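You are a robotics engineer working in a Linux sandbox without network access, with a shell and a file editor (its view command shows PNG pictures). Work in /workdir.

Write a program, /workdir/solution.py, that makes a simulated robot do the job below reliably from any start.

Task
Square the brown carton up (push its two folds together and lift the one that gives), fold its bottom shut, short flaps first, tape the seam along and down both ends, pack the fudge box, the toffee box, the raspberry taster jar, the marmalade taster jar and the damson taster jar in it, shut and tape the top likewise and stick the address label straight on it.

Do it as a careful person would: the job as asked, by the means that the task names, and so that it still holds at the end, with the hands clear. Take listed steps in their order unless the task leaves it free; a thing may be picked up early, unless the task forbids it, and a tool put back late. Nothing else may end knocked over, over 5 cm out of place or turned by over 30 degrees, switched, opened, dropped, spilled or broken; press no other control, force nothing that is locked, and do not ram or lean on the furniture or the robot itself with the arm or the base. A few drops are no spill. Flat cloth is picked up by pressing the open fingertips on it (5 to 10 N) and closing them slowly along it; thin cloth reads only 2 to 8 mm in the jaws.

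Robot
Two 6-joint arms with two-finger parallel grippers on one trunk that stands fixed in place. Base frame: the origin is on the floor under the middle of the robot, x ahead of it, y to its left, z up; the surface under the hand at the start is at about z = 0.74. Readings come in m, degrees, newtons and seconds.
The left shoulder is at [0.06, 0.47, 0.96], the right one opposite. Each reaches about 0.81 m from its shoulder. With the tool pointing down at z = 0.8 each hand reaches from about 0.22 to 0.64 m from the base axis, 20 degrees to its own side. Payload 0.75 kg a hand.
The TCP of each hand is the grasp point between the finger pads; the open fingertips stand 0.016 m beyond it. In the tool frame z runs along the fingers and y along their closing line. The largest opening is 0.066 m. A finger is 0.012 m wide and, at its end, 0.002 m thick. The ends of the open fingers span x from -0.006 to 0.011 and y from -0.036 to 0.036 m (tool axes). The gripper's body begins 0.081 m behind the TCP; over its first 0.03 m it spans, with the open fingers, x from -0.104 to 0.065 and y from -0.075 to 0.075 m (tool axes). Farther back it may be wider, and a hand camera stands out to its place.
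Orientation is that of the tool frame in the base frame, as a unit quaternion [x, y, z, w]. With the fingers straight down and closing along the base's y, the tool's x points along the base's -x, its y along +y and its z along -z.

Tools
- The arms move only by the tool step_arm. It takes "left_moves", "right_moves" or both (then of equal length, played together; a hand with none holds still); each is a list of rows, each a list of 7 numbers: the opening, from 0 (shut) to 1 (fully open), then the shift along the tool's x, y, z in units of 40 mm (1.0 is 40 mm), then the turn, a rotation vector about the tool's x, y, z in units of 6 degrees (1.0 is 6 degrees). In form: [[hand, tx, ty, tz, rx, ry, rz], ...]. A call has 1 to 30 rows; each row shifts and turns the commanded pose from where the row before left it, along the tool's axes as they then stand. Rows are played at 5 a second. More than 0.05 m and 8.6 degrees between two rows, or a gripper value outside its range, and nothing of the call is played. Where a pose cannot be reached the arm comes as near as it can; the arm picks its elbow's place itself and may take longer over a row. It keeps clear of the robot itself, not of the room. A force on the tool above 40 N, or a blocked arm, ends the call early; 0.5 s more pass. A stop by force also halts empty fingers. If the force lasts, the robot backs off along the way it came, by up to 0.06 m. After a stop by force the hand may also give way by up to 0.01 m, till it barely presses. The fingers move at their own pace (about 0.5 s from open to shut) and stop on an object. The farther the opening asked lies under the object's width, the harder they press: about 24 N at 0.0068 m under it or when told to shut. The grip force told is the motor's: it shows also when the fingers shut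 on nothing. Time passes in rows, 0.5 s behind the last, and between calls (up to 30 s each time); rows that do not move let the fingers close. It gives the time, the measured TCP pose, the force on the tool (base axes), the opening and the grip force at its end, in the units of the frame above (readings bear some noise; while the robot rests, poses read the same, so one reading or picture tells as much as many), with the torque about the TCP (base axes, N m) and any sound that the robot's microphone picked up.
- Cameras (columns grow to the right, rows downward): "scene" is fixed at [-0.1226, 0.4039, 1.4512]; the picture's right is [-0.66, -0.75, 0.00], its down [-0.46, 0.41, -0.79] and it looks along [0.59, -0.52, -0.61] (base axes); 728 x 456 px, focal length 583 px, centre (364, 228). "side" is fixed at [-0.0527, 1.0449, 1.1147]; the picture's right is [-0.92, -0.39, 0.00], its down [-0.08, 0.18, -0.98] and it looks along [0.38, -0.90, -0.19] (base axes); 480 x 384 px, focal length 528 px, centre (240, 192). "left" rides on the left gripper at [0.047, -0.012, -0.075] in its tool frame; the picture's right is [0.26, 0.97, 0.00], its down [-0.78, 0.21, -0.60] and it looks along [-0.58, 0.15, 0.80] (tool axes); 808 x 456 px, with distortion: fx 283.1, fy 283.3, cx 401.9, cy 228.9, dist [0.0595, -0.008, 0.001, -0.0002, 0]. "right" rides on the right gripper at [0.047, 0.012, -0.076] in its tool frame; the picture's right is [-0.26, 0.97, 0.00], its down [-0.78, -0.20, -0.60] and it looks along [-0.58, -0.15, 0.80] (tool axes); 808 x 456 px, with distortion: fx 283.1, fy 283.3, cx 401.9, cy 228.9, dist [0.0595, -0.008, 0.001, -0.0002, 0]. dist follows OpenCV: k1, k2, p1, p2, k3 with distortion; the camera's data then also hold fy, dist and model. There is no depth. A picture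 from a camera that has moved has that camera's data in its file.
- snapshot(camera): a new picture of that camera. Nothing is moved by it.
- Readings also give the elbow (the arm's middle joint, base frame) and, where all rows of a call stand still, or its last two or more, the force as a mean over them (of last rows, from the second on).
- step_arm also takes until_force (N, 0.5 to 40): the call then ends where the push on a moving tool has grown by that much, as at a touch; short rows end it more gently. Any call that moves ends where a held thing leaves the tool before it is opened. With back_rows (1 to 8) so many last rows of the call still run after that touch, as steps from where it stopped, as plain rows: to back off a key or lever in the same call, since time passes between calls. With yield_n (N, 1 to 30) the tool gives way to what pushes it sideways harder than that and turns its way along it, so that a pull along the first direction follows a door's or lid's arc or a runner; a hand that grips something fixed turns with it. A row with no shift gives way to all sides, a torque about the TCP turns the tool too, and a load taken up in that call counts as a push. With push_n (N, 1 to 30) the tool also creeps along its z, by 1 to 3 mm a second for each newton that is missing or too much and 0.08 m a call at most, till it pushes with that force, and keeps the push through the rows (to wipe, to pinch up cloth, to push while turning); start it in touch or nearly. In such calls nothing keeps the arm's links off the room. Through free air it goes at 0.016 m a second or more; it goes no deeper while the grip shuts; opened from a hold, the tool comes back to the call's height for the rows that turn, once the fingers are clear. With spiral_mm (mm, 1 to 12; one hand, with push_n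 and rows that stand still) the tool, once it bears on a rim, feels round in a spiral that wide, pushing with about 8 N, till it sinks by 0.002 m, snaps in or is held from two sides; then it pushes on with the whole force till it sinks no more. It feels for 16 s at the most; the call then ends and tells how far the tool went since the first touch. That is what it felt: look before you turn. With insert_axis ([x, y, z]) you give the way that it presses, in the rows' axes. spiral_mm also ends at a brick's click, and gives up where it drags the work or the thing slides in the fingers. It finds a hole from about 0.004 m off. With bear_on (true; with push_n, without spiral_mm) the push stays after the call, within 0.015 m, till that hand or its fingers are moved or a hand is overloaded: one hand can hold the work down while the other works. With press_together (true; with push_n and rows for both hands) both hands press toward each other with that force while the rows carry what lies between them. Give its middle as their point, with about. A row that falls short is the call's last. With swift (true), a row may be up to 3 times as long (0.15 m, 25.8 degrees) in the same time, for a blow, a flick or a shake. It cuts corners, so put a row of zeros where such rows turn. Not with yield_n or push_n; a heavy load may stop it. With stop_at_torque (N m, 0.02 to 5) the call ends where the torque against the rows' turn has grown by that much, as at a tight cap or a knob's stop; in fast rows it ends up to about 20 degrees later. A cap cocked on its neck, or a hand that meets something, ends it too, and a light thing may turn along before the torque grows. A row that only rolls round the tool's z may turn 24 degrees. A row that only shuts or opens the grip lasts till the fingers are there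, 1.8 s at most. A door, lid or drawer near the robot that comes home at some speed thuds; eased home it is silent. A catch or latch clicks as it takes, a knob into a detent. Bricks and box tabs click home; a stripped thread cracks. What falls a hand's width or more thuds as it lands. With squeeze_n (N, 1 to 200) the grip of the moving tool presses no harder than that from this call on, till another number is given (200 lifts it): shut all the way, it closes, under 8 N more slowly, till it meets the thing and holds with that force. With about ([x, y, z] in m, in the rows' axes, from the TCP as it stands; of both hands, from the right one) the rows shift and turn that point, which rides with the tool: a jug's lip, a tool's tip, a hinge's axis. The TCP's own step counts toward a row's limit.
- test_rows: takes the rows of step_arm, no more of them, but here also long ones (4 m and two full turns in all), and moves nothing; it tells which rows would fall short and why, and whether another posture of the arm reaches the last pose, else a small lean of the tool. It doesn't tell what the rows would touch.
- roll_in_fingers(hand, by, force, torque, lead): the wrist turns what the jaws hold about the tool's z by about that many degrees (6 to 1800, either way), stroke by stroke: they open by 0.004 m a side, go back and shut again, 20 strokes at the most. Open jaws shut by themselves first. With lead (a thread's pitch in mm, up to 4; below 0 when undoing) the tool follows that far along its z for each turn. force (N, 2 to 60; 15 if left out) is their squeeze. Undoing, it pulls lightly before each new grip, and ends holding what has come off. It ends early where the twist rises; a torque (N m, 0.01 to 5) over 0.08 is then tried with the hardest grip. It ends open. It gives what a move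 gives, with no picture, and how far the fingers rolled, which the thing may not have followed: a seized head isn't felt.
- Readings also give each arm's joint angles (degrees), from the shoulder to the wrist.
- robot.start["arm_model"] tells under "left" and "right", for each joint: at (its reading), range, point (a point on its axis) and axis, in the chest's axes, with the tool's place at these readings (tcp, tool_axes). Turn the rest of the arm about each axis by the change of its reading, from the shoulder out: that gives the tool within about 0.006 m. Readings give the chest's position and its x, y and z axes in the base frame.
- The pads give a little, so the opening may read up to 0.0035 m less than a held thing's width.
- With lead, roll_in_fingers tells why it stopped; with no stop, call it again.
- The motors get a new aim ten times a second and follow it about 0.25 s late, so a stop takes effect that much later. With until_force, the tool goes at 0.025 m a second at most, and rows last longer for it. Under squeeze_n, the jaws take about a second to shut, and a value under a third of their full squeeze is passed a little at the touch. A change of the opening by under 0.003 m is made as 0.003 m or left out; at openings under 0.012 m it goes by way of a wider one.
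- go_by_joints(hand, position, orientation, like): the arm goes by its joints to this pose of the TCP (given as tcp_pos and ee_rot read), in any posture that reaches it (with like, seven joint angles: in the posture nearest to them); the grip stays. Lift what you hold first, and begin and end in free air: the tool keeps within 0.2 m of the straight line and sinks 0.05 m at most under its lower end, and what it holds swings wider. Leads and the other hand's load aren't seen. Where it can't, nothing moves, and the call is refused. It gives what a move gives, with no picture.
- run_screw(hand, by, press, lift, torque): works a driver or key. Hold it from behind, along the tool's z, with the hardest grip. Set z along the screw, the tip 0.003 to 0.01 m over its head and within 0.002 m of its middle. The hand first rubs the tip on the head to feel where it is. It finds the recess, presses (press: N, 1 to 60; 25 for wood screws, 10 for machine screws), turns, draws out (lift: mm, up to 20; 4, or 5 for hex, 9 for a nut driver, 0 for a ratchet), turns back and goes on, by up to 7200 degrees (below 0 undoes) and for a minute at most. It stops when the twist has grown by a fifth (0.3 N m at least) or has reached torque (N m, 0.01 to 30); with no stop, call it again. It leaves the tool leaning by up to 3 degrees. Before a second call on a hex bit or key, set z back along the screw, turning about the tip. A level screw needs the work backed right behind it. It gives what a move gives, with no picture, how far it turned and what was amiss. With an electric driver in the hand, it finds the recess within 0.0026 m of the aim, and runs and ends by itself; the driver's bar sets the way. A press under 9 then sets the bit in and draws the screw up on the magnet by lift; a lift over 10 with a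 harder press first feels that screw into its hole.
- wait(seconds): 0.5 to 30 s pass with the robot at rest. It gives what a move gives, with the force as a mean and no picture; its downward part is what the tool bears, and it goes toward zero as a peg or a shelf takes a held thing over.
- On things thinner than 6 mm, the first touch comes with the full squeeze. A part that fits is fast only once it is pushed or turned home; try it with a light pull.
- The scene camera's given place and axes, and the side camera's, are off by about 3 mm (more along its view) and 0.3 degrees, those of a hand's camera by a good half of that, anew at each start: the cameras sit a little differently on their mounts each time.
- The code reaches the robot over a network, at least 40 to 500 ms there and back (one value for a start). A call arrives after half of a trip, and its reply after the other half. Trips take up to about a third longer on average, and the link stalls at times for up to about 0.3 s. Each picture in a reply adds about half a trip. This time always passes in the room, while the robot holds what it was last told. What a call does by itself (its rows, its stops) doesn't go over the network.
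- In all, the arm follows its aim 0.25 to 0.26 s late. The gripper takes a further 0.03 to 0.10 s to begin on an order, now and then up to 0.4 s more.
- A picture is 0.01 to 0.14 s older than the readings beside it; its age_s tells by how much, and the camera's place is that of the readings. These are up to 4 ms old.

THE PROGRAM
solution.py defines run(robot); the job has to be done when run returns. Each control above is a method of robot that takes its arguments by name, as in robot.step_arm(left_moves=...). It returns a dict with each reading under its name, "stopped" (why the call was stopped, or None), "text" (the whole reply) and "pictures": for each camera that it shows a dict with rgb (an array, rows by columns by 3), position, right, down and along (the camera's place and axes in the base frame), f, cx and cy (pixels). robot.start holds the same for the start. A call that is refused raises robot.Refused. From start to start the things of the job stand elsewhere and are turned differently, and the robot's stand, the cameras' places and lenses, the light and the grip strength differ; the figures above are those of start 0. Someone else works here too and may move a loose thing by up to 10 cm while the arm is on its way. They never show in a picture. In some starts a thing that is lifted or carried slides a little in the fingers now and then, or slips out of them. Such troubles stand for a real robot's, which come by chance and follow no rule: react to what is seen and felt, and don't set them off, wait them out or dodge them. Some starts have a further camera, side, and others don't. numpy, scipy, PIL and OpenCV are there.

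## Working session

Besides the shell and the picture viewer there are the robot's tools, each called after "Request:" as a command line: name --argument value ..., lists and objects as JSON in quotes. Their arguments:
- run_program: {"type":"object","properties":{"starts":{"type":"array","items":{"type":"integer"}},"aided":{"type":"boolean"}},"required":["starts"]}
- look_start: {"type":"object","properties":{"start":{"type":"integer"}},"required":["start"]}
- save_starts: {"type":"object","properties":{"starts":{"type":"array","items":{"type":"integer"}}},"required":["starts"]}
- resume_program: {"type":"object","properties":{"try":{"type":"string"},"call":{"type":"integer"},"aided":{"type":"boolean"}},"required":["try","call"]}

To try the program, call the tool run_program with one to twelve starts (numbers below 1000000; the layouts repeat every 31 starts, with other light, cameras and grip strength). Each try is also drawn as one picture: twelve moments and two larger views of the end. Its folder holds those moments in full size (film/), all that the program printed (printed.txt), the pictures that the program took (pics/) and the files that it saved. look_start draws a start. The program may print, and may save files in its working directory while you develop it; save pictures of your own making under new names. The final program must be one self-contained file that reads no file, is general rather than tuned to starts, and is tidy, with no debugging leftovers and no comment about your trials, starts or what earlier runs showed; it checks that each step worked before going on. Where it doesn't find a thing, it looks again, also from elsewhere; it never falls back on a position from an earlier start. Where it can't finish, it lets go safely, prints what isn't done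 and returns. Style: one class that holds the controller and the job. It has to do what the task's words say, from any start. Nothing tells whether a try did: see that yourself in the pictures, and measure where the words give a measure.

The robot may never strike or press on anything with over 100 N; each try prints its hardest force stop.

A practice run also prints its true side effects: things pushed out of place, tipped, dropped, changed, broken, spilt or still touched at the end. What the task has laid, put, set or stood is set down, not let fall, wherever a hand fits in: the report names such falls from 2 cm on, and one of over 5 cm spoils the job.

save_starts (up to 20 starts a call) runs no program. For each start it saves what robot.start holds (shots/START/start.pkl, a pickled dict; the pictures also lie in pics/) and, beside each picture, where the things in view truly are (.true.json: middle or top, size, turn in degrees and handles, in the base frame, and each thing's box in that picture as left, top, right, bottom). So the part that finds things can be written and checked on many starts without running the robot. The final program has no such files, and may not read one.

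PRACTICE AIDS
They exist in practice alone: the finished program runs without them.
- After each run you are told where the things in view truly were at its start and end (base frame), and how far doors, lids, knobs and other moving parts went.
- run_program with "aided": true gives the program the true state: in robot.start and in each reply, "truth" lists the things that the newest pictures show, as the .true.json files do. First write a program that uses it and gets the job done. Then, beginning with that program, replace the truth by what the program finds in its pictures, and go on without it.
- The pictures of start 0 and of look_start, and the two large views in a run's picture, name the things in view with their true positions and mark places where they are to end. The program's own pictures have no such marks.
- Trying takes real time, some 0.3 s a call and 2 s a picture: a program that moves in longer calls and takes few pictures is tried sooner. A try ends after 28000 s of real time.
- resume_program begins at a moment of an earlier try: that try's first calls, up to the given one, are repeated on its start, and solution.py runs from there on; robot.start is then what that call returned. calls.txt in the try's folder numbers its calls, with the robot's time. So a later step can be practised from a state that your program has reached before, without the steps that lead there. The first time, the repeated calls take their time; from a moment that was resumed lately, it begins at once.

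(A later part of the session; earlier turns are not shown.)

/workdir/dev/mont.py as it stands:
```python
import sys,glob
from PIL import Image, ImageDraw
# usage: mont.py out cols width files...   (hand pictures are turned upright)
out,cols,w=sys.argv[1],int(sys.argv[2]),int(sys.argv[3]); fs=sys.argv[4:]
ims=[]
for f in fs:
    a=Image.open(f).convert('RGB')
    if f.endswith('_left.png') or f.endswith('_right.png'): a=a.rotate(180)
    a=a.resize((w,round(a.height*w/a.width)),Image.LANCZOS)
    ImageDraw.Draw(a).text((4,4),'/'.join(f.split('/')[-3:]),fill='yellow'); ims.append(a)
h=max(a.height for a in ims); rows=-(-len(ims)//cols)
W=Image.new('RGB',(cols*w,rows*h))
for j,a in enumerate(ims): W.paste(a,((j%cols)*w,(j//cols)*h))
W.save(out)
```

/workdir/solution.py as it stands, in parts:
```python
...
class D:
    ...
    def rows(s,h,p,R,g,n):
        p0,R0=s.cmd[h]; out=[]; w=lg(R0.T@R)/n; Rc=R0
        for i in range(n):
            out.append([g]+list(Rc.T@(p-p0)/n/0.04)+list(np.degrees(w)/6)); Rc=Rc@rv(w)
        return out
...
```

View /workdir/pics/a.png

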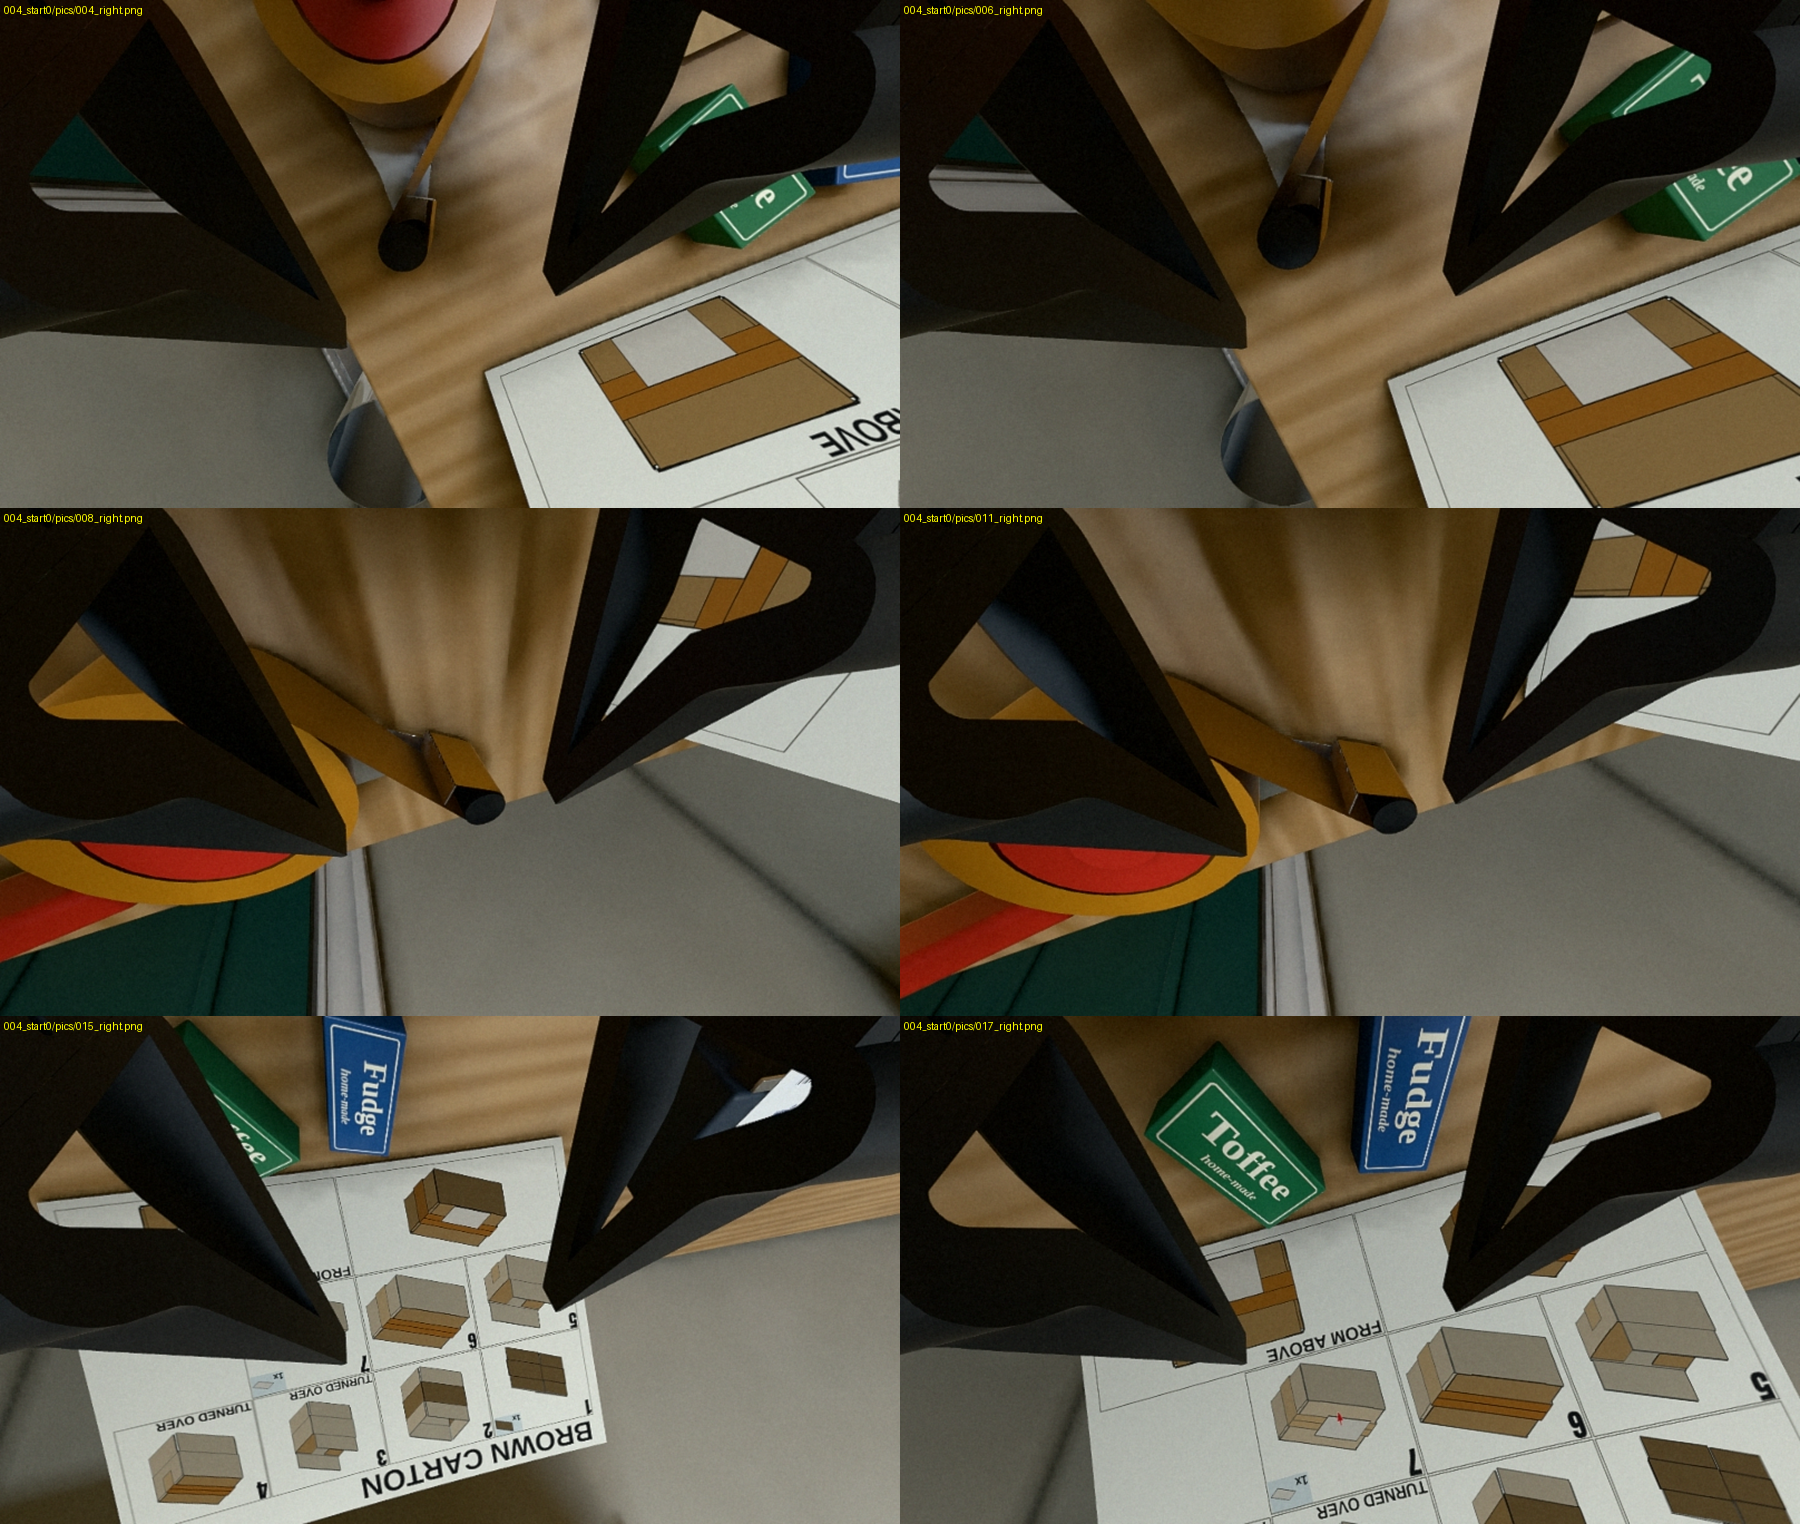

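```bash
cd /workdir; python3 -c "
from PIL import Image
W=Image.new('RGB',(1600,800))
a=Image.open('runs/004_start0/pics/006_right.png').rotate(180).crop((280,80,440,260)).resize((711,800),Image.BICUBIC)
b=Image.open('runs/004_start0/pics/011_right.png').rotate(180).crop((320,170,490,320)).resize((889,784),Image.BICUBIC)
from PIL import ImageEnhance
W.paste(a,(0,0));W.paste(b,(711,0)); W=W.point(lambda v:255*(v/255)**0.55); W.save('pics/a.png')
"
```

```text
(no output)
```

View /workdir/pics/a.png

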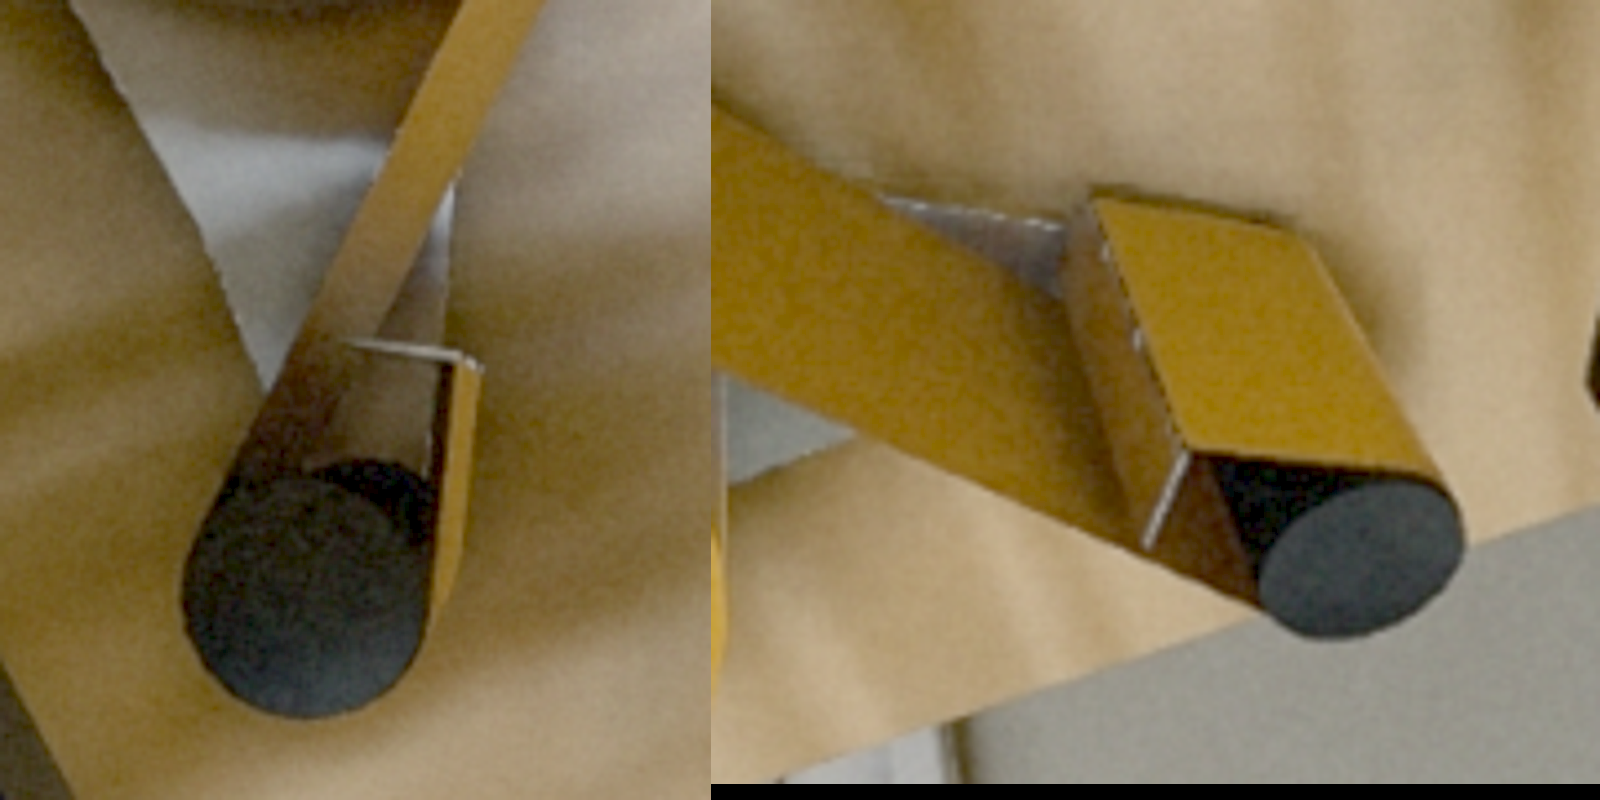

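```bash
cd /workdir; cat > dev/truecam.py <<'EOF'
import numpy as np, json, pickle, cv2
from scipy.spatial.transform import Rotation as Rot
from scipy.optimize import least_squares
def proj(cam,P,R=None,c=None):
    if R is None: R=np.column_stack([cam['right'],cam['down'],cam['along']]); c=np.array(cam['position'])
    Q=(np.asarray(P)-c)@R
    x=Q[...,0]/Q[...,2]; y=Q[...,1]/Q[...,2]
    if 'dist' in cam:
        k1,k2,p1,p2,k3=cam['dist']; r2=x*x+y*y; k=1+k1*r2+k2*r2*r2+k3*r2**3
        x,y=x*k+2*p1*x*y+p2*(r2+2*x*x), y*k+p1*(r2+2*y*y)+2*p2*x*y
    return np.stack([cam['f']*x+cam['cx'],cam.get('fy',cam['f'])*y+cam['cy']],-1)
def corners(t):
    s=np.array(t['size'])/2; R=Rot.from_euler('z',t['yaw'],degrees=True).as_matrix()
    C=np.array([[a,b,c] for a in(-1,1) for b in (-1,1) for c in (-1,1)])*s
    return C@R.T+t['centre']
def ortho(cam):
    R=np.column_stack([cam['right'],cam['down'],cam['along']]); u,_,v=np.linalg.svd(R); return u@v
def fit(cam,things,W=808,H=456,verbose=False):
    R0=ortho(cam); c0=np.array(cam['position'])
    ts=[t for t in things if 'size' in t and 'box' in t and 'centre' in t and t.get('tilt',0)==0 and 'gun' not in t['name'] and 'leaflet' not in t['name']]
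    def res(x):
        R=Rot.from_rotvec(x[3:]).as_matrix()@R0; c=c0+x[:3]; o=[]
        for t in ts:
            C=corners(t)
            if 'jar' in t['name']:
                a=np.linspace(0,2*np.pi,48); C=np.vstack([np.column_stack([0.022*np.cos(a),0.022*np.sin(a),0*a+z]) for z in (-.021,.021)])+t['centre']
            u=proj(cam,C,R,c); b=np.r_[u.min(0),u.max(0)]
            B=np.array(t['box'],float)
            if min(B)>1 and B[2]<W-2 and B[3]<H-2:
                o+=list(b-B)
                if verbose=='all': print(t['name'],np.round(b-B,1))
        return np.r_[o,x[:3]/0.03]
    r=least_squares(res,np.zeros(6),loss='soft_l1',x_scale=0.01)
    if verbose:
        verbose='all'; res(r.x)
    return r.x,len(r.fun)//4,np.sqrt(np.mean(r.fun**2)),R0,c0
if __name__=='__main__':
    np.set_printoptions(suppress=True,linewidth=200)
    for i,c in ((0,'scene'),(0,'left'),(0,'right')):
        cam=json.load(open(f'shots/{i}/pics/000_{c}.json')); th=json.load(open(f'shots/{i}/pics/000_{c}.true.json'))['things']
        x,n,e,R0,c0=fit(cam,th,W=728 if c=='scene' else 808,verbose=True); print(i,c,np.round(x[:3]*1000,1),np.round(np.degrees(x[3:]),2),n,round(e,2))
EOF
python3 dev/truecam.py
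```

```text
brown carton [  0.3 -40.3  18.9  -0.6]
fudge box [-0.7 -0.2 -0.1  0.3]
toffee box [-0.2  0.1  0.   1.1]
raspberry taster jar [-0.9  0.4 -2.4  0.5]
marmalade taster jar [ 1.7 -0.1  0.6  0.5]
damson taster jar [ 0.5 -0.7 -0.6 -0.2]
address label [-28.6  -1.    2.1   6.9]
0 scene [ 0.8  1.7 41. ] [0.77 1.86 0.54] 7 9.61
brown carton [-0.8 -0.9  8.4  0.1]
raspberry taster jar [-2.8  1.   1.  -2.2]
marmalade taster jar [2.6 1.1 7.  0.2]
damson taster jar [-0.4  1.8 -2.1 -1.5]
address label [ 3.7 -5.4 -2.8  3. ]
0 left [15.3 74.3 -1. ] [-14.19   2.78   2.16] 5 3.09
fudge box [-0.8 -0.7  0.4 -0.4]
toffee box [0.2 0.7 0.4 0. ]
marmalade taster jar [-0.8 -0.   0.   0.9]
address label [-14.9 -53.4  14.9   1.1]
0 right [-18.4 -15.4 -15.5] [ 3.4  -0.26 -1.05] 4 13.18
```

```bash
cd /workdir; cat > dev/kin.py <<'EOF'
import numpy as np, cv2, time, math, json
from scipy.spatial.transform import Rotation as Rot
SIDE={'left':-1.0,'right':1.0}
SHOULDER={'left':np.array([0.06,0.47,0.96]),'right':np.array([0.06,-0.47,0.96])}
QLO=np.radians([-175,-104,2,-175,-105,-175]); QHI=np.radians([175,70,178,175,126,175])
TOOL=np.array([[0,0,1.],[0,1,0],[-1,0,0]])
def unit(v):
    v=np.asarray(v,float); return v/np.linalg.norm(v)
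def frame(z, y=None, x=None):
    z=unit(z)
    if y is not None:
        y=np.asarray(y,float); y=unit(y-z*(y@z)); x=np.cross(y,z)
    else:
        x=np.asarray(x,float); x=unit(x-z*(x@z)); y=np.cross(z,x)
    return np.column_stack([x,y,z])
def rv(v): return cv2.Rodrigues(np.asarray(v,float))[0]
def lg(R): return Rot.from_matrix(R).as_rotvec()
def rx(a): c,s=math.cos(a),math.sin(a); return np.array([[1,0,0],[0,c,-s],[0,s,c]])
def ry(a): c,s=math.cos(a),math.sin(a); return np.array([[c,0,s],[0,1,0],[-s,0,c]])
def rz(a): c,s=math.cos(a),math.sin(a); return np.array([[c,-s,0],[s,c,0],[0,0,1]])
def fk(h,q,full=False):
    s=SIDE[h]; R1=rz(s*q[0]); R2=R1@ry(q[1]); e=SHOULDER[h]+R2@[0.06,0,0.3]
    R3=R2@ry(q[2]-math.pi/2); w=e+R3[:,0]*0.3; R4=R3@rx(s*q[3]); R5=R4@ry(q[4]); R=R5@rx(s*q[5])@TOOL
    p=w+R[:,2]*0.1997
    if full: return p,R,np.array([SHOULDER[h],SHOULDER[h],e,w,w,w]),np.array([[0,0,s],R1[:,1],R1[:,1],s*R3[:,0],R4[:,1],s*R[:,2]])
    return p,R
def ik(h,p,R,like=None,all=False):
    s=SIDE[h]; w=np.asarray(p)-R[:,2]*0.1997-SHOULDER[h]; r=math.hypot(w[0],w[1]); d=np.linalg.norm(w)
    a=math.hypot(0.3,0.06); o=math.atan2(0.06,0.3)
    c=(d*d-a*a-0.09)/(2*a*0.3)
    if c>1: return [] if all else None
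    bend=math.acos(c); up=math.atan2(r,w[2])-math.atan2(0.3*math.sin(bend),a+0.3*math.cos(bend))
    q1=s*math.atan2(w[1],w[0]); q2=up-o; q3=bend+o
    M=(rz(s*q1)@ry(q2+q3-math.pi/2)).T@R@TOOL.T
    out=[]
    for f in (1,-1):
        q5=f*math.acos(max(-1,min(1,M[0,0]))); q4=math.atan2(f*M[1,0],-f*M[2,0]); q6=math.atan2(f*M[0,1],f*M[0,2])
        out.append(np.array([q1,q2,q3,s*q4,q5,s*q6]))
    if all: return out
    if like is None: return out[0]
    return min(out,key=lambda q:np.abs(q-like).sum())
def margin(q): return -99 if q is None else float(np.degrees(min((q-QLO).min(),(QHI-q).min())))
EOF
cat > /tmp/t.py <<'EOF'
import sys; sys.path.insert(0,'dev')
from kin import *
import pickle
np.set_printoptions(suppress=True,precision=4,linewidth=200)
for i in (0,3,17):
    s=pickle.load(open(f'shots/{i}/start.pkl','rb'))
    for h in ('left','right'):
        m=s['arm_model'][h]; q=np.radians(np.delete(m['at'],2))
        p,R=fk(h,q); Rm=Rot.from_quat(s[h+'_ee_rot']).as_matrix()
        cam=s['pictures'][h]; C=np.column_stack([cam['right'],cam['down'],cam['along']])
        print(h,(p-s[h+'_tcp_pos'])*1000,np.degrees(lg(R@Rm.T)),np.degrees(ik(h,p,R)-q), R.T@(cam['position']-p), np.degrees(lg(R.T@C)))
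EOF
python3 /tmp/t.py
```

```text
left [ 0.0345 -0.2314 -0.0155] [-0.0235  0.1389  0.0133] [ 0. -0.  0.  0. -0.  0.] [ 0.0469 -0.012  -0.0751] [-31.1461 -24.0784  72.4215]
right [0.1872 0.4361 0.0005] [-0.074   0.0723  0.0641] [ 0. -0.  0.  0. -0.  0.] [ 0.0478  0.0119 -0.0762] [-25.6909 -33.5032 100.8876]
left [-0.2347  0.3719 -0.1252] [ 0.0329  0.1123 -0.0307] [-0. -0.  0. -0. -0. -0.] [ 0.0468 -0.0127 -0.0749] [-31.2164 -24.0202  72.3835]
right [0.1419 0.4894 0.0605] [-0.0116  0.0776  0.091 ] [-0.  0. -0. -0.  0.  0.] [ 0.0476  0.0122 -0.0759] [-25.7311 -33.4213 100.8256]
left [ 0.326  -0.5714  0.1042] [-0.0132  0.0245 -0.054 ] [ 0. -0.  0.  0. -0.  0.] [ 0.0477 -0.0121 -0.0751] [-31.1821 -24.106   72.4374]
right [ 0.3041 -0.2378  0.157 ] [-0.081   0.0395  0.1   ] [ 0.  0.  0. -0. -0.  0.] [ 0.0474  0.0128 -0.0758] [-25.7113 -33.5217 100.886 ]
```

```bash
cd /workdir; cat > dev/d1.py <<'EOF'
class D:
    """experiment driver"""
    def __init__(s, robot, cmd=None):
        s.r=robot; s.last=robot.start
        s.cmd={h:s.pose(h) for h in SIDE}
        if cmd:
            for h in cmd: s.cmd[h]=(np.array(cmd[h][0]),rv(cmd[h][1]))
        s.grip={h:min(1,robot.start[h+'_width']/0.0659) for h in SIDE}
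        s.quiet=False
    def dump(s): print('CMD',{h:(np.round(p,5).tolist(),np.round(lg(R),5).tolist()) for h,(p,R) in s.cmd.items()},s.grip)
    def pose(s,h):
        return np.array(s.last[h+'_tcp_pos']), Rot.from_quat(s.last[h+'_ee_rot']).as_matrix()
    def q(s,h): return np.radians(np.delete(s.last[h+'_joint angles'],2))
    def play(s,paths,**kw):
        """paths: hand -> list of (p,R,g), one a row"""
        n=max(len(v) for v in paths.values())
        for a in range(0,n,30):
            args={}
            for h,path in paths.items():
                path=list(path)+[path[-1]]*(n-len(path)); p0,R0=s.cmd[h]; rows=[]
                for p,R,g in path[a:a+30]:
                    if g is None: g=s.grip[h]
                    rows.append([float(g)]+list(R0.T@(p-p0)/0.04)+list(np.degrees(lg(R0.T@R))/6)); p0,R0=np.array(p,float),R; s.grip[h]=g
                s.cmd[h]=(p0,R0); args[h+'_moves']=rows
            s.last=s.r.step_arm(**args,**kw)
            if s.last['stopped']: break
        for h in paths:
            q,Q=s.pose(h); p,R=s.cmd[h]
            if not s.quiet or s.last['stopped']: print(h[0],'t',s.last['time'],'p',np.round(q,4).tolist(),'e',np.round((q-p)*1000,1).tolist(),np.round(np.degrees(lg(Q@R.T)),1).tolist(),'F',s.last[h+'_wrist_force'],'w',s.last[h+'_width'],s.last['stopped'] or '')
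            if s.last['stopped']: s.cmd[h]=(q,Q)
        ex=[l for l in s.last['text'].split('\n') if not l.startswith(('time','left_','right_','chest','left joints','right joints'))]
        if ex: print('   TEXT',ex)
    def line(s,h,p,R,g=None,step=0.035,n=None,start=None):
        p0,R0=start or s.cmd[h]; p=np.array(p,float); w=lg(R0.T@R)
        if n is None: n=max(1,math.ceil(np.linalg.norm(p-p0)/step-1e-6),math.ceil(np.degrees(np.linalg.norm(w))/8))
        return [(p0+(p-p0)*k/n,R0@rv(w*k/n),g) for k in range(1,n+1)]
    def check(s,h,path):
        q=s.q(h); m=99
        for p,R,g in path:
            q2=ik(h,p,R,q); m=min(m,margin(q2))
            if q2 is None: break
            if np.abs(q2-q).max()>0.8: m=min(m,-50)
            q=q2
        if m<1: print('WARN path margin',h,round(m,1))
        return m
    def move(s,step=0.035,hold=0,**kw):
        tg={h:kw.pop(h) for h in SIDE if h in kw}
        n=max(len(s.line(h,*t,step=step)) for h,t in tg.items())
        paths={h:s.line(h,*t,n=n) for h,t in tg.items()}
        for h in paths: s.check(h,paths[h]); paths[h]+=[paths[h][-1]]*hold
        s.play(paths,**kw)
    def jpath(s,h,p,R,g=None,like=None):
        q0=ik(h,*s.cmd[h],s.q(h)); q1=ik(h,p,R,like); assert margin(q1)>0,(h,p,q1)
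        n=1
        while True:
            P=[fk(h,q0+(q1-q0)*k/n) for k in range(n+1)]
            if all(np.linalg.norm(a[0]-b[0])<0.045 and np.linalg.norm(lg(a[1].T@b[1]))<0.145 for a,b in zip(P,P[1:])) and np.abs(q1-q0).max()/n<0.25: break
            n+=1
        return [(a,b,g) for a,b in P[1:]]
    def jmove(s,**kw):
        tg={h:kw.pop(h) for h in SIDE if h in kw}
        s.play({h:s.jpath(h,*t) for h,t in tg.items()},**kw)
    def rel(s,h,d=(0,0,0),w=None,g=None,**kw):
        p,R=s.cmd[h]; s.move(**{h:(p+np.array(d),R if w is None else rv(np.radians(w))@R,g)},**kw)
    def snap(s,*cams):
        out=[s.r.snapshot(camera=c) for c in cams]; return out[0]
    def truth(s,cam='scene'):
        T={t['name']:t for t in s.r.snapshot(camera=cam)['truth']}
        o=''
        for n,t in T.items():
            if 'now' in t: o+=f"{''.join(w[0] for w in n.split()[2:])}={t['now']:.0f} "
        c=T.get('brown carton')
        print('TRUTH',o,c and (c['centre'],c['yaw'],c['tilt']))
        return T
DOWN=frame([0,0,-1],y=[0,1,0])
def park(h): return (np.array([0.34,-0.5*SIDE[h],1.05]),frame([0,0,-1],y=[0,1,0]),None)
EOF
cat dev/kin.py dev/d1.py > solution.py; cat >> solution.py <<'EOF'
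import pickle
def run(robot):
    d=D(robot); d.quiet=True
    rng=np.random.default_rng(int(abs(robot.start['left_tcp_pos'][0])*1e4))
    log=[]
    d.jmove(left=park('left'),right=park('right'))
    for h in SIDE:
        s=SIDE[h]; k=0
        while k<28:
            p=np.array([rng.uniform(0.28,0.56),rng.uniform(-0.15,0.40)*-s,rng.uniform(0.90,1.05)])
            t=np.array([rng.uniform(0.5,0.72),rng.uniform(-0.3,0.1),0.76])
            v=unit([-0.58,-0.15*s,0.8]); a=unit(t-p-[0,0,0.07])
            if k%4==3: a=unit(a+[0,0,-1.0])
            R=rv(a*rng.uniform(-1.2,1.2))@frame(a,x=[-1,0,-0.5])@frame(v,x=[1,0,0]).T
            q=ik(h,p,R)
            if margin(q)<8 or q[4]<0.25 or R[2,2]>-0.3: continue
            P=d.jpath(h,p,R)
            if min(x[0][2] for x in P)<0.89 or max(x[0][0] for x in P)>0.58: continue
            d.play({h:P+[P[-1]]}); r=robot.snapshot(camera=h); k+=1
            log.append((h,dict(d.last),r['pictures'][h],r['truth'],d.cmd[h]))
        d.jmove(**{h:park(h)})
    r=robot.snapshot(camera='scene'); log.append(('scene',dict(d.last),r['pictures']['scene'],r['truth'],None))
    pickle.dump(log,open('cal.pkl','wb'))
EOF
```

```text
(no output)
```

Request:
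run_program --starts '[0,1]' --aided true

```text
start 0: the program ran to its end; ended at 184 s after 116 calls; force stops 0; side effects: none; picture: runs/005_start0/film.png
truly, at the start (base frame, m): brown carton middle [0.42, -0.065, 0.742], turned -90.0 degrees; fudge box middle [0.609, -0.219, 0.754], turned -16.0 degrees; brown carton inside top [0.375, -0.065, 0.818], turned -90.0 degrees; toffee box middle [0.613, -0.3, 0.757], turned 19.0 degrees; raspberry taster jar middle [0.332, 0.106, 0.761], turned 81.0 degrees; marmalade taster jar middle [0.483, 0.091, 0.761], turned -70.0 degrees; damson taster jar middle [0.345, 0.172, 0.761], turned -23.0 degrees; address label middle [0.63, 0.07, 0.815], turned -90.0 degrees; brown carton back bottom flap middle [0.331, -0.215, 0.751], turned to 0.0 degrees (shut 90.0, open 0.0); brown carton back wall middle [0.42, -0.215, 0.751], turned to 178.0 degrees (shut 90.0, open 0.0); brown carton left bottom flap middle [0.335, -0.035, 0.748], turned to 0.0 degrees (shut 90.0, open 0.0); brown carton back top flap middle [0.509, -0.215, 0.751], turned to 0.0 degrees (shut 90.0, open 0.0); brown carton front bottom flap middle [0.331, -0.065, 0.742], turned to 0.0 degrees (shut 90.0, open 0.0); brown carton left wall middle [0.42, -0.035, 0.748], turned to 2.0 degrees (shut 90.0, open 0.0); brown carton front top flap middle [0.509, -0.065, 0.742], turned to 0.0 degrees (shut 90.0, open 0.0); brown carton left top flap middle [0.505, -0.035, 0.748], turned to 0.0 degrees (shut 90.0, open 0.0)
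truly, at the end (base frame, m): brown carton middle [0.42, -0.065, 0.742], turned -90.0 degrees; fudge box middle [0.609, -0.219, 0.754], turned -16.0 degrees; brown carton inside top [0.375, -0.065, 0.818], turned -90.0 degrees; toffee box middle [0.613, -0.3, 0.757], turned 19.0 degrees; raspberry taster jar middle [0.332, 0.106, 0.761], turned 81.0 degrees; marmalade taster jar middle [0.483, 0.091, 0.761], turned -70.0 degrees; damson taster jar middle [0.345, 0.172, 0.761], turned -23.0 degrees; address label middle [0.63, 0.07, 0.815], turned -90.0 degrees; red tape gun middle [0.429, -0.451, 0.769], turned 10.0 degrees; brown carton right bottom flap middle [0.335, -0.245, 0.744], turned to -0.0 degrees (shut 90.0, open 0.0); brown carton right wall middle [0.42, -0.245, 0.744], turned to 2.0 degrees (shut 90.0, open 0.0); teal t-shirt middle [0.609, 0.361, 0.775], its own corners (two of the hem, then the upper outer ends) [[0.634, 0.301, 0.741], [0.586, 0.351, 0.741], [0.62, 0.467, 0.741], [0.648, 0.385, 0.741]], the middle of its top edge [0.631, 0.377, 0.817], 17% lying open; brown carton back bottom flap middle [0.331, -0.215, 0.751], turned to 0.0 degrees (shut 90.0, open 0.0); brown carton back wall middle [0.42, -0.215, 0.751], turned to 178.0 degrees (shut 90.0, open 0.0); brown carton back top flap middle [0.509, -0.215, 0.751], turned to 0.0 degrees (shut 90.0, open 0.0)
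truly, parts that move: brown carton back bottom flap turns from 90 (shut) to 0 (open) degrees: 0 at the start, 0 to 0 on the way, 0 at the end; brown carton back wall turns from 90 (shut) to 0 (open) degrees: 178 at the start, 178 to 178 on the way, 178 at the end; brown carton left bottom flap turns from 90 (shut) to 0 (open) degrees: 0 at the start, 0 to 0 on the way, 0 at the end; brown carton back top flap turns from 90 (shut) to 0 (open) degrees: 0 at the start, 0 to 0 on the way, 0 at the end; brown carton front bottom flap turns from 90 (shut) to 0 (open) degrees: 0 at the start, 0 to 0 on the way, 0 at the end; brown carton left wall turns from 90 (shut) to 0 (open) degrees: 2 at the start, 2 to 2 on the way, 2 at the end; brown carton front top flap turns from 90 (shut) to 0 (open) degrees: 0 at the start, 0 to 0 on the way, 0 at the end; brown carton left top flap turns from 90 (shut) to 0 (open) degrees: 0 at the start, 0 to 0 on the way, 0 at the end

start 1: the program ran to its end; ended at 190 s after 116 calls; force stops 0; side effects: none; picture: runs/005_start1/film.png
truly, at the start (base frame, m): brown carton middle [0.392, 0.001, 0.742], turned -85.0 degrees; fudge box middle [0.621, -0.068, 0.754], turned -76.0 degrees; brown carton inside top [0.348, -0.003, 0.818], turned -85.0 degrees; toffee box middle [0.614, -0.18, 0.757], turned 165.0 degrees; raspberry taster jar middle [0.275, 0.281, 0.761], turned -108.0 degrees; marmalade taster jar middle [0.364, 0.214, 0.761], turned -133.0 degrees; damson taster jar middle [0.441, 0.191, 0.761], turned -112.0 degrees; address label middle [0.64, 0.159, 0.815], turned -77.0 degrees; brown carton back bottom flap middle [0.318, -0.156, 0.751], turned to 0.0 degrees (shut 90.0, open 0.0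); brown carton back wall middle [0.406, -0.148, 0.751], turned to 178.0 degrees (shut 90.0, open 0.0); brown carton right bottom flap middle [0.324, -0.186, 0.744], turned to -0.0 degrees (shut 90.0, open 0.0); brown carton right wall middle [0.409, -0.178, 0.744], turned to 2.0 degrees (shut 90.0, open 0.0); brown carton front bottom flap middle [0.304, -0.007, 0.742], turned to 0.0 degrees (shut 90.0, open 0.0); brown carton left bottom flap middle [0.305, 0.023, 0.748], turned to 0.0 degrees (shut 90.0, open 0.0); brown carton left wall middle [0.389, 0.031, 0.748], turned to 2.0 degrees (shut 90.0, open 0.0); brown carton back top flap middle [0.495, -0.14, 0.751], turned to 0.0 degrees (shut 90.0, open 0.0)
truly, at the end (base frame, m): brown carton middle [0.392, 0.001, 0.742], turned -85.0 degrees; fudge box middle [0.621, -0.068, 0.754], turned -76.0 degrees; brown carton inside top [0.348, -0.003, 0.818], turned -85.0 degrees; toffee box middle [0.614, -0.18, 0.757], turned 165.0 degrees; raspberry taster jar middle [0.275, 0.281, 0.761], turned -108.0 degrees; marmalade taster jar middle [0.364, 0.214, 0.761], turned -133.0 degrees; damson taster jar middle [0.441, 0.191, 0.761], turned -112.0 degrees; address label middle [0.64, 0.159, 0.815], turned -77.0 degrees; red tape gun middle [0.424, -0.378, 0.769], turned 1.0 degrees; teal t-shirt middle [0.609, 0.411, 0.775], its own corners (two of the hem, then the upper outer ends) [[0.634, 0.351, 0.741], [0.586, 0.401, 0.741], [0.62, 0.517, 0.741], [0.648, 0.435, 0.741]], the middle of its top edge [0.631, 0.427, 0.817], 17% lying open; brown carton right bottom flap middle [0.324, -0.186, 0.744], turned to -0.0 degrees (shut 90.0, open 0.0); brown carton right wall middle [0.409, -0.178, 0.744], turned to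 2.0 degrees (shut 90.0, open 0.0)
truly, parts that move: brown carton back bottom flap turns from 90 (shut) to 0 (open) degrees: 0 at the start, 0 to 0 on the way, 0 at the end; brown carton back wall turns from 90 (shut) to 0 (open) degrees: 178 at the start, 178 to 178 on the way, 178 at the end; brown carton right bottom flap turns from 90 (shut) to 0 (open) degrees: -0 at the start, -0 to -0 on the way, -0 at the end; brown carton right wall turns from 90 (shut) to 0 (open) degrees: 2 at the start, 2 to 2 on the way, 2 at the end; brown carton front bottom flap turns from 90 (shut) to 0 (open) degrees: 0 at the start, 0 to 0 on the way, 0 at the end; brown carton left bottom flap turns from 90 (shut) to 0 (open) degrees: 0 at the start, 0 to 0 on the way, 0 at the end; brown carton left wall turns from 90 (shut) to 0 (open) degrees: 2 at the start, 2 to 2 on the way, 2 at the end; brown carton back top flap turns from 90 (shut) to 0 (open) degrees: 0 at the start, 0 to 0 on the way, 0 at the end
```

```bash
cd /workdir; ls runs runs/005_start0 runs/005_start1 dev; ls -la runs/005_start0/cal.pkl cal.pkl 2>&1; ls runs/005_start0/pics | wc -l
```

```text
dev:
base0.py
d1.py
kin.py
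mont.py
truecam.py

runs:
003_start0
004_start0
005_start0
005_start1

runs/005_start0:
cal.pkl
calls.txt
film
film.png
pics
printed.txt
solution.py

runs/005_start1:
cal.pkl
calls.txt
film
film.png
pics
printed.txt
solution.py
ls: cannot access 'cal.pkl': No such file or directory
-rw-r--r-- 1 agent agent 63369564 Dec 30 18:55 runs/005_start0/cal.pkl
122
```

```bash
cd /workdir
cat > dev/ba.py <<'EOF'
import sys; sys.path.insert(0,'dev')
from kin import *
import pickle, itertools
from scipy.optimize import least_squares
from scipy.sparse import lil_matrix
np.set_printoptions(suppress=True,precision=2,linewidth=200)
run=sys.argv[1]
log=pickle.load(open(f'runs/{run}/cal.pkl','rb'))
sift=cv2.SIFT_create(contrastThreshold=0.012)
V=[]
for h,last,cam,truth,cmd in log:
    g=cv2.cvtColor(cam['rgb'],cv2.COLOR_RGB2GRAY)
    m=cv2.erode((cv2.GaussianBlur(g,(0,0),3)>45).astype(np.uint8),np.ones((5,5)))
    k,de=sift.detectAndCompute(g,m)
    uv=np.array([a.pt for a in k]); K=np.array([[cam['f'],0,cam['cx']],[0,cam.get('fy',cam['f']),cam['cy']],[0,0,1]])
    xy=cv2.undistortPoints(uv[:,None],K,np.array(cam.get('dist',[0,0,0,0,0.]),float))[:,0]
    R=np.column_stack([cam['right'],cam['down'],cam['along']]); u,_,v=np.linalg.svd(R)
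    de=np.sqrt(de/de.sum(1,keepdims=True))
    V.append(dict(h=h,xy=xy,uv=uv,de=de.astype(np.float32),R=u@v,c=np.array(cam['position']),last=last,f=cam['f'],cmd=cmd))
bf=cv2.BFMatcher(); M={}
for i,j in itertools.combinations(range(len(V)),2):
    m=[a for a,b in bf.knnMatch(V[i]['de'],V[j]['de'],k=2) if a.distance<0.72*b.distance]
    if len(m)<12: continue
    a=np.array([x.queryIdx for x in m]); b=np.array([x.trainIdx for x in m])
    E,inl=cv2.findEssentialMat(V[i]['xy'][a],V[j]['xy'][b],np.eye(3),cv2.RANSAC,0.999,1.2/283)
    if inl is None or inl.sum()<10: continue
    M[i,j]=(a[inl[:,0]>0],b[inl[:,0]>0])
par={}
def find(x):
    while par.setdefault(x,x)!=x: par[x]=par[par[x]]; x=par[x]
    return x
for (i,j),(a,b) in M.items():
    for x,y in zip(a,b): par[find((i,x))]=find((j,y))
T={}
for x in list(par): T.setdefault(find(x),[]).append(x)
T=[t for t in T.values() if len(t)>=3 and len({i for i,_ in t})==len(t)]
print(len(M),'pairs',len(T),'tracks',np.bincount([i for t in T for i,_ in t],minlength=len(V)))
for v in V: del v['de']
pickle.dump((V,T),open(f'runs/{run}/tracks.pkl','wb'))
EOF
time python3 dev/ba.py 005_start0; time python3 dev/ba.py 005_start1
```

```text
1185 pairs 1677 tracks [227 168 109 152 152 208 288 119 136 247  67  90 150 256 192  89 160 168 164 142 216 144 120  66 334 199 193  53 161 165  85  50 113 137  69 113 172 187 159 106 171 200  95  90  82 202 139  78 125
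 240 200  82 189 269 124  77 187]
1347 pairs 1802 tracks [181 275 169  96 140 186 198 109 249 222 266  74 113 225 188 109  91 213 243  90 182 156 148 152 261 118 163 177 226 260 133 155 217 312 234 113 160 191 129  95 183 125 281 118 153 197 242  90 122
 223 146 105 175 250 282 105 154]
real	1m3.270s
user	1m18.670s
sys	0m0.772s

real	0m56.060s
user	1m10.126s
sys	0m0.627s
```

```bash
cd /workdir; cat > dev/ba2.py <<'EOF'
import sys; sys.path.insert(0,'dev')
from kin import *
import pickle
np.set_printoptions(suppress=True,precision=2,linewidth=200)
run=sys.argv[1]
V,T=pickle.load(open(f'runs/{run}/tracks.pkl','rb'))
ci=np.array([i for t in T for i,_ in t]); pi=np.array([k for k,t in enumerate(T) for _ in t]); xy=np.array([V[i]['xy'][a] for t in T for i,a in t])
R=np.array([v['R'] for v in V]); C=np.array([v['c'] for v in V]); R0,C0=R.copy(),C.copy()
d=np.einsum('nij,nj->ni',R[ci],np.c_[xy,np.ones(len(xy))]); d/=np.linalg.norm(d,axis=1)[:,None]
A=np.eye(3)-d[:,:,None]*d[:,None]; H=np.zeros((len(T),3,3)); b=np.zeros((len(T),3))
np.add.at(H,pi,A); np.add.at(b,pi,np.einsum('nij,nj->ni',A,C[ci]))
X=np.linalg.solve(H+1e-3*np.eye(3),(b+1e-3*np.array([.6,-.1,.77]))[...,None])[...,0]
n=len(V); m=len(T)
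for it in range(60):
    Q=np.einsum('nji,nj->ni',R[ci],X[pi]-C[ci]); z=np.maximum(Q[:,2],0.02)
    r=(Q[:,:2]/z[:,None]-xy)*283; e=np.linalg.norm(r,axis=1)
    sc=max(0.6,20*0.8**it); w=(Q[:,2]>0.03)/(1+(e/sc)**2)
    J=np.zeros((len(e),2,3)); J[:,0,0]=J[:,1,1]=1/z; J[:,:,2]=-Q[:,:2]/z[:,None]**2; J*=283
    JX=np.einsum('nij,nkj->nik',J,R[ci]); Jw=np.cross(JX,(X[pi]-C[ci])[:,None,:]); Jc=np.concatenate([-JX,Jw],2)
    U=np.zeros((n,6,6)); Vv=np.zeros((m,3,3)); W=np.zeros((m,n,6,3)); gc=np.zeros((n,6)); gp=np.zeros((m,3))
    np.add.at(U,ci,np.einsum('n,nai,naj->nij',w,Jc,Jc)); np.add.at(Vv,pi,np.einsum('n,nai,naj->nij',w,JX,JX))
    W[pi,ci]=np.einsum('n,nai,naj->nij',w,Jc,JX); np.add.at(gc,ci,np.einsum('n,nai,na->ni',w,Jc,r)); np.add.at(gp,pi,np.einsum('n,nai,na->ni',w,JX,r))
    pw=np.array([1/0.03**2]*3+[1/0.3**2]*3)
    for k in range(n):
        U[k]+=np.diag(pw); gc[k]+=pw*np.r_[C[k]-C0[k],lg(R[k]@R0[k].T)]
    Vi=np.linalg.inv(Vv+np.eye(3)*100); W=W.reshape(m,6*n,3); WV=W@Vi
    S=-np.einsum('pik,pjk->ij',WV,W,optimize=True)
    for k in range(n): S[6*k:6*k+6,6*k:6*k+6]+=U[k]
    dc=-np.linalg.solve(S,gc.ravel()-np.einsum('pik,pk->i',WV,gp)); dp=-np.einsum('pij,pj->pi',Vi,gp+np.einsum('pik,i->pk',W,dc))
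    dc=dc.reshape(n,6); X+=dp; C+=dc[:,:3]; R=np.array([rv(a)@b for a,b in zip(dc[:,3:],R)])
print('median err',np.median(e),(e<1.5).mean())
good=np.bincount(pi,e<1.0)>=4
pickle.dump((V,R,C,X[good]),open(f'runs/{run}/ba.pkl','wb'))
for k in list(range(0,n,4)):
    v=V[k]
    if v['h']=='scene': print('scene',(C[k]-C0[k])*1000,np.degrees(lg(R[k]@R0[k].T))); continue
    Rt=Rot.from_quat(v['last'][v['h']+'_ee_rot']).as_matrix()
    print(v['h'][0],(C[k]-C0[k])*1000,np.degrees(lg(R[k]@R0[k].T)),'tool',np.degrees(Rt.T@lg(R[k]@R0[k].T)))
EOF
python3 dev/ba2.py 005_start0;python3 dev/ba2.py 005_start1
```

```text
median err 0.3316041177771882 0.8306823420931305
l [-6.41 -2.04 -3.94] [ 0.1  -0.45  4.24] tool [-1.37 -1.35 -3.81]
l [-2.03 -1.3   2.92] [1.91 0.78 3.76] tool [-1.82 -1.35 -3.64]
l [2.37 0.38 2.64] [1.1  2.15 3.  ] tool [-0.68 -1.81 -3.33]
l [-2.65  1.97  1.37] [ 0.59 -0.34  4.46] tool [-2.37  0.02 -3.84]
l [-1.39 -1.9   2.06] [1.39 0.57 4.02] tool [-1.12 -1.71 -3.78]
l [-5.66 -0.76 -1.24] [-0.21 -0.66  4.31] tool [-1.98 -0.63 -3.84]
l [-1.19 -1.52 -0.35] [0.14 1.49 3.8 ] tool [-0.45 -1.8  -3.64]
r [-1.59 -3.37  7.65] [ 3.85  0.83 -0.58] tool [-3.68  1.5  -0.04]
r [-1.33  4.59 -1.23] [ 3.25  1.71 -2.51] tool [-2.56 -1.53  3.3 ]
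r [-5.63  4.01 -4.37] [ 2.75  1.93 -2.7 ] tool [-2.85 -0.08  3.23]
r [10.19 -0.4   0.8 ] [ 0.78  2.76 -2.76] tool [0.8  0.06 3.9 ]
r [-0.62  3.1  -1.27] [ 2.21  2.5  -2.54] tool [-2.17  0.19  3.58]
r [-2.23  0.13 -1.6 ] [ 1.42  2.31 -2.99] tool [-3.17  1.14  2.23]
r [-0.94  0.29  2.74] [ 2.01  2.68 -1.48] tool [-1.65  2.64  1.93]
scene [-2.62 10.67 -5.23] [ 0.71 -0.75 -0.74]
median err 0.34936936231052473 0.8305917753259779
l [ 1.88 -1.43 -0.2 ] [-1.92 -1.43  0.63] tool [ 0.58 -2.3   0.72]
l [ 2.82  1.24 -3.93] [-1.43 -1.76  0.24] tool [-1.27 -1.66  0.91]
l [ 1.73  0.74 -1.29] [-0.42 -2.02  0.8 ] tool [-0.84 -1.93  0.67]
l [-0.81  1.66 -1.31] [ 1.15 -1.4   1.18] tool [-1.29 -1.64  0.57]
l [ 0.16 -1.27  2.07] [-0.98 -1.76  1.24] tool [ 2.11 -0.88  0.63]
l [-1.02 -4.28  5.15] [-2.29 -0.3  -0.93] tool [ 1.97 -1.48  0.34]
l [-2.56 -4.73  8.24] [-1.91 -0.77 -0.38] tool [2.04 0.47 0.07]
r [-0.76  0.52 -1.99] [ 0.24 -3.3  -1.39] tool [ 2.9  -1.55  1.46]
r [-1.11  1.49  2.3 ] [ 2.26 -2.54  0.51] tool [ 0.94 -3.29  0.38]
r [ 0.13 -3.52 -0.05] [-2.61  0.32 -2.65] tool [ 2.14 -2.57  1.66]
r [-4.23  3.86  0.84] [ 2.52 -2.51 -0.2 ] tool [ 0.61 -3.44  0.67]
r [-0.56  3.72  1.58] [ 0.35 -1.78 -2.66] tool [-1.01 -2.76  1.31]
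r [-3.9   1.46 -2.47] [ 0.28 -2.55 -2.47] tool [ 2.44 -2.08  1.55]
r [-2.98  5.88  3.1 ] [ 1.56 -2.56 -0.99] tool [-1.33 -2.74  0.82]
scene [17.42 -0.77  2.52] [-0.14  0.87  0.16]
```

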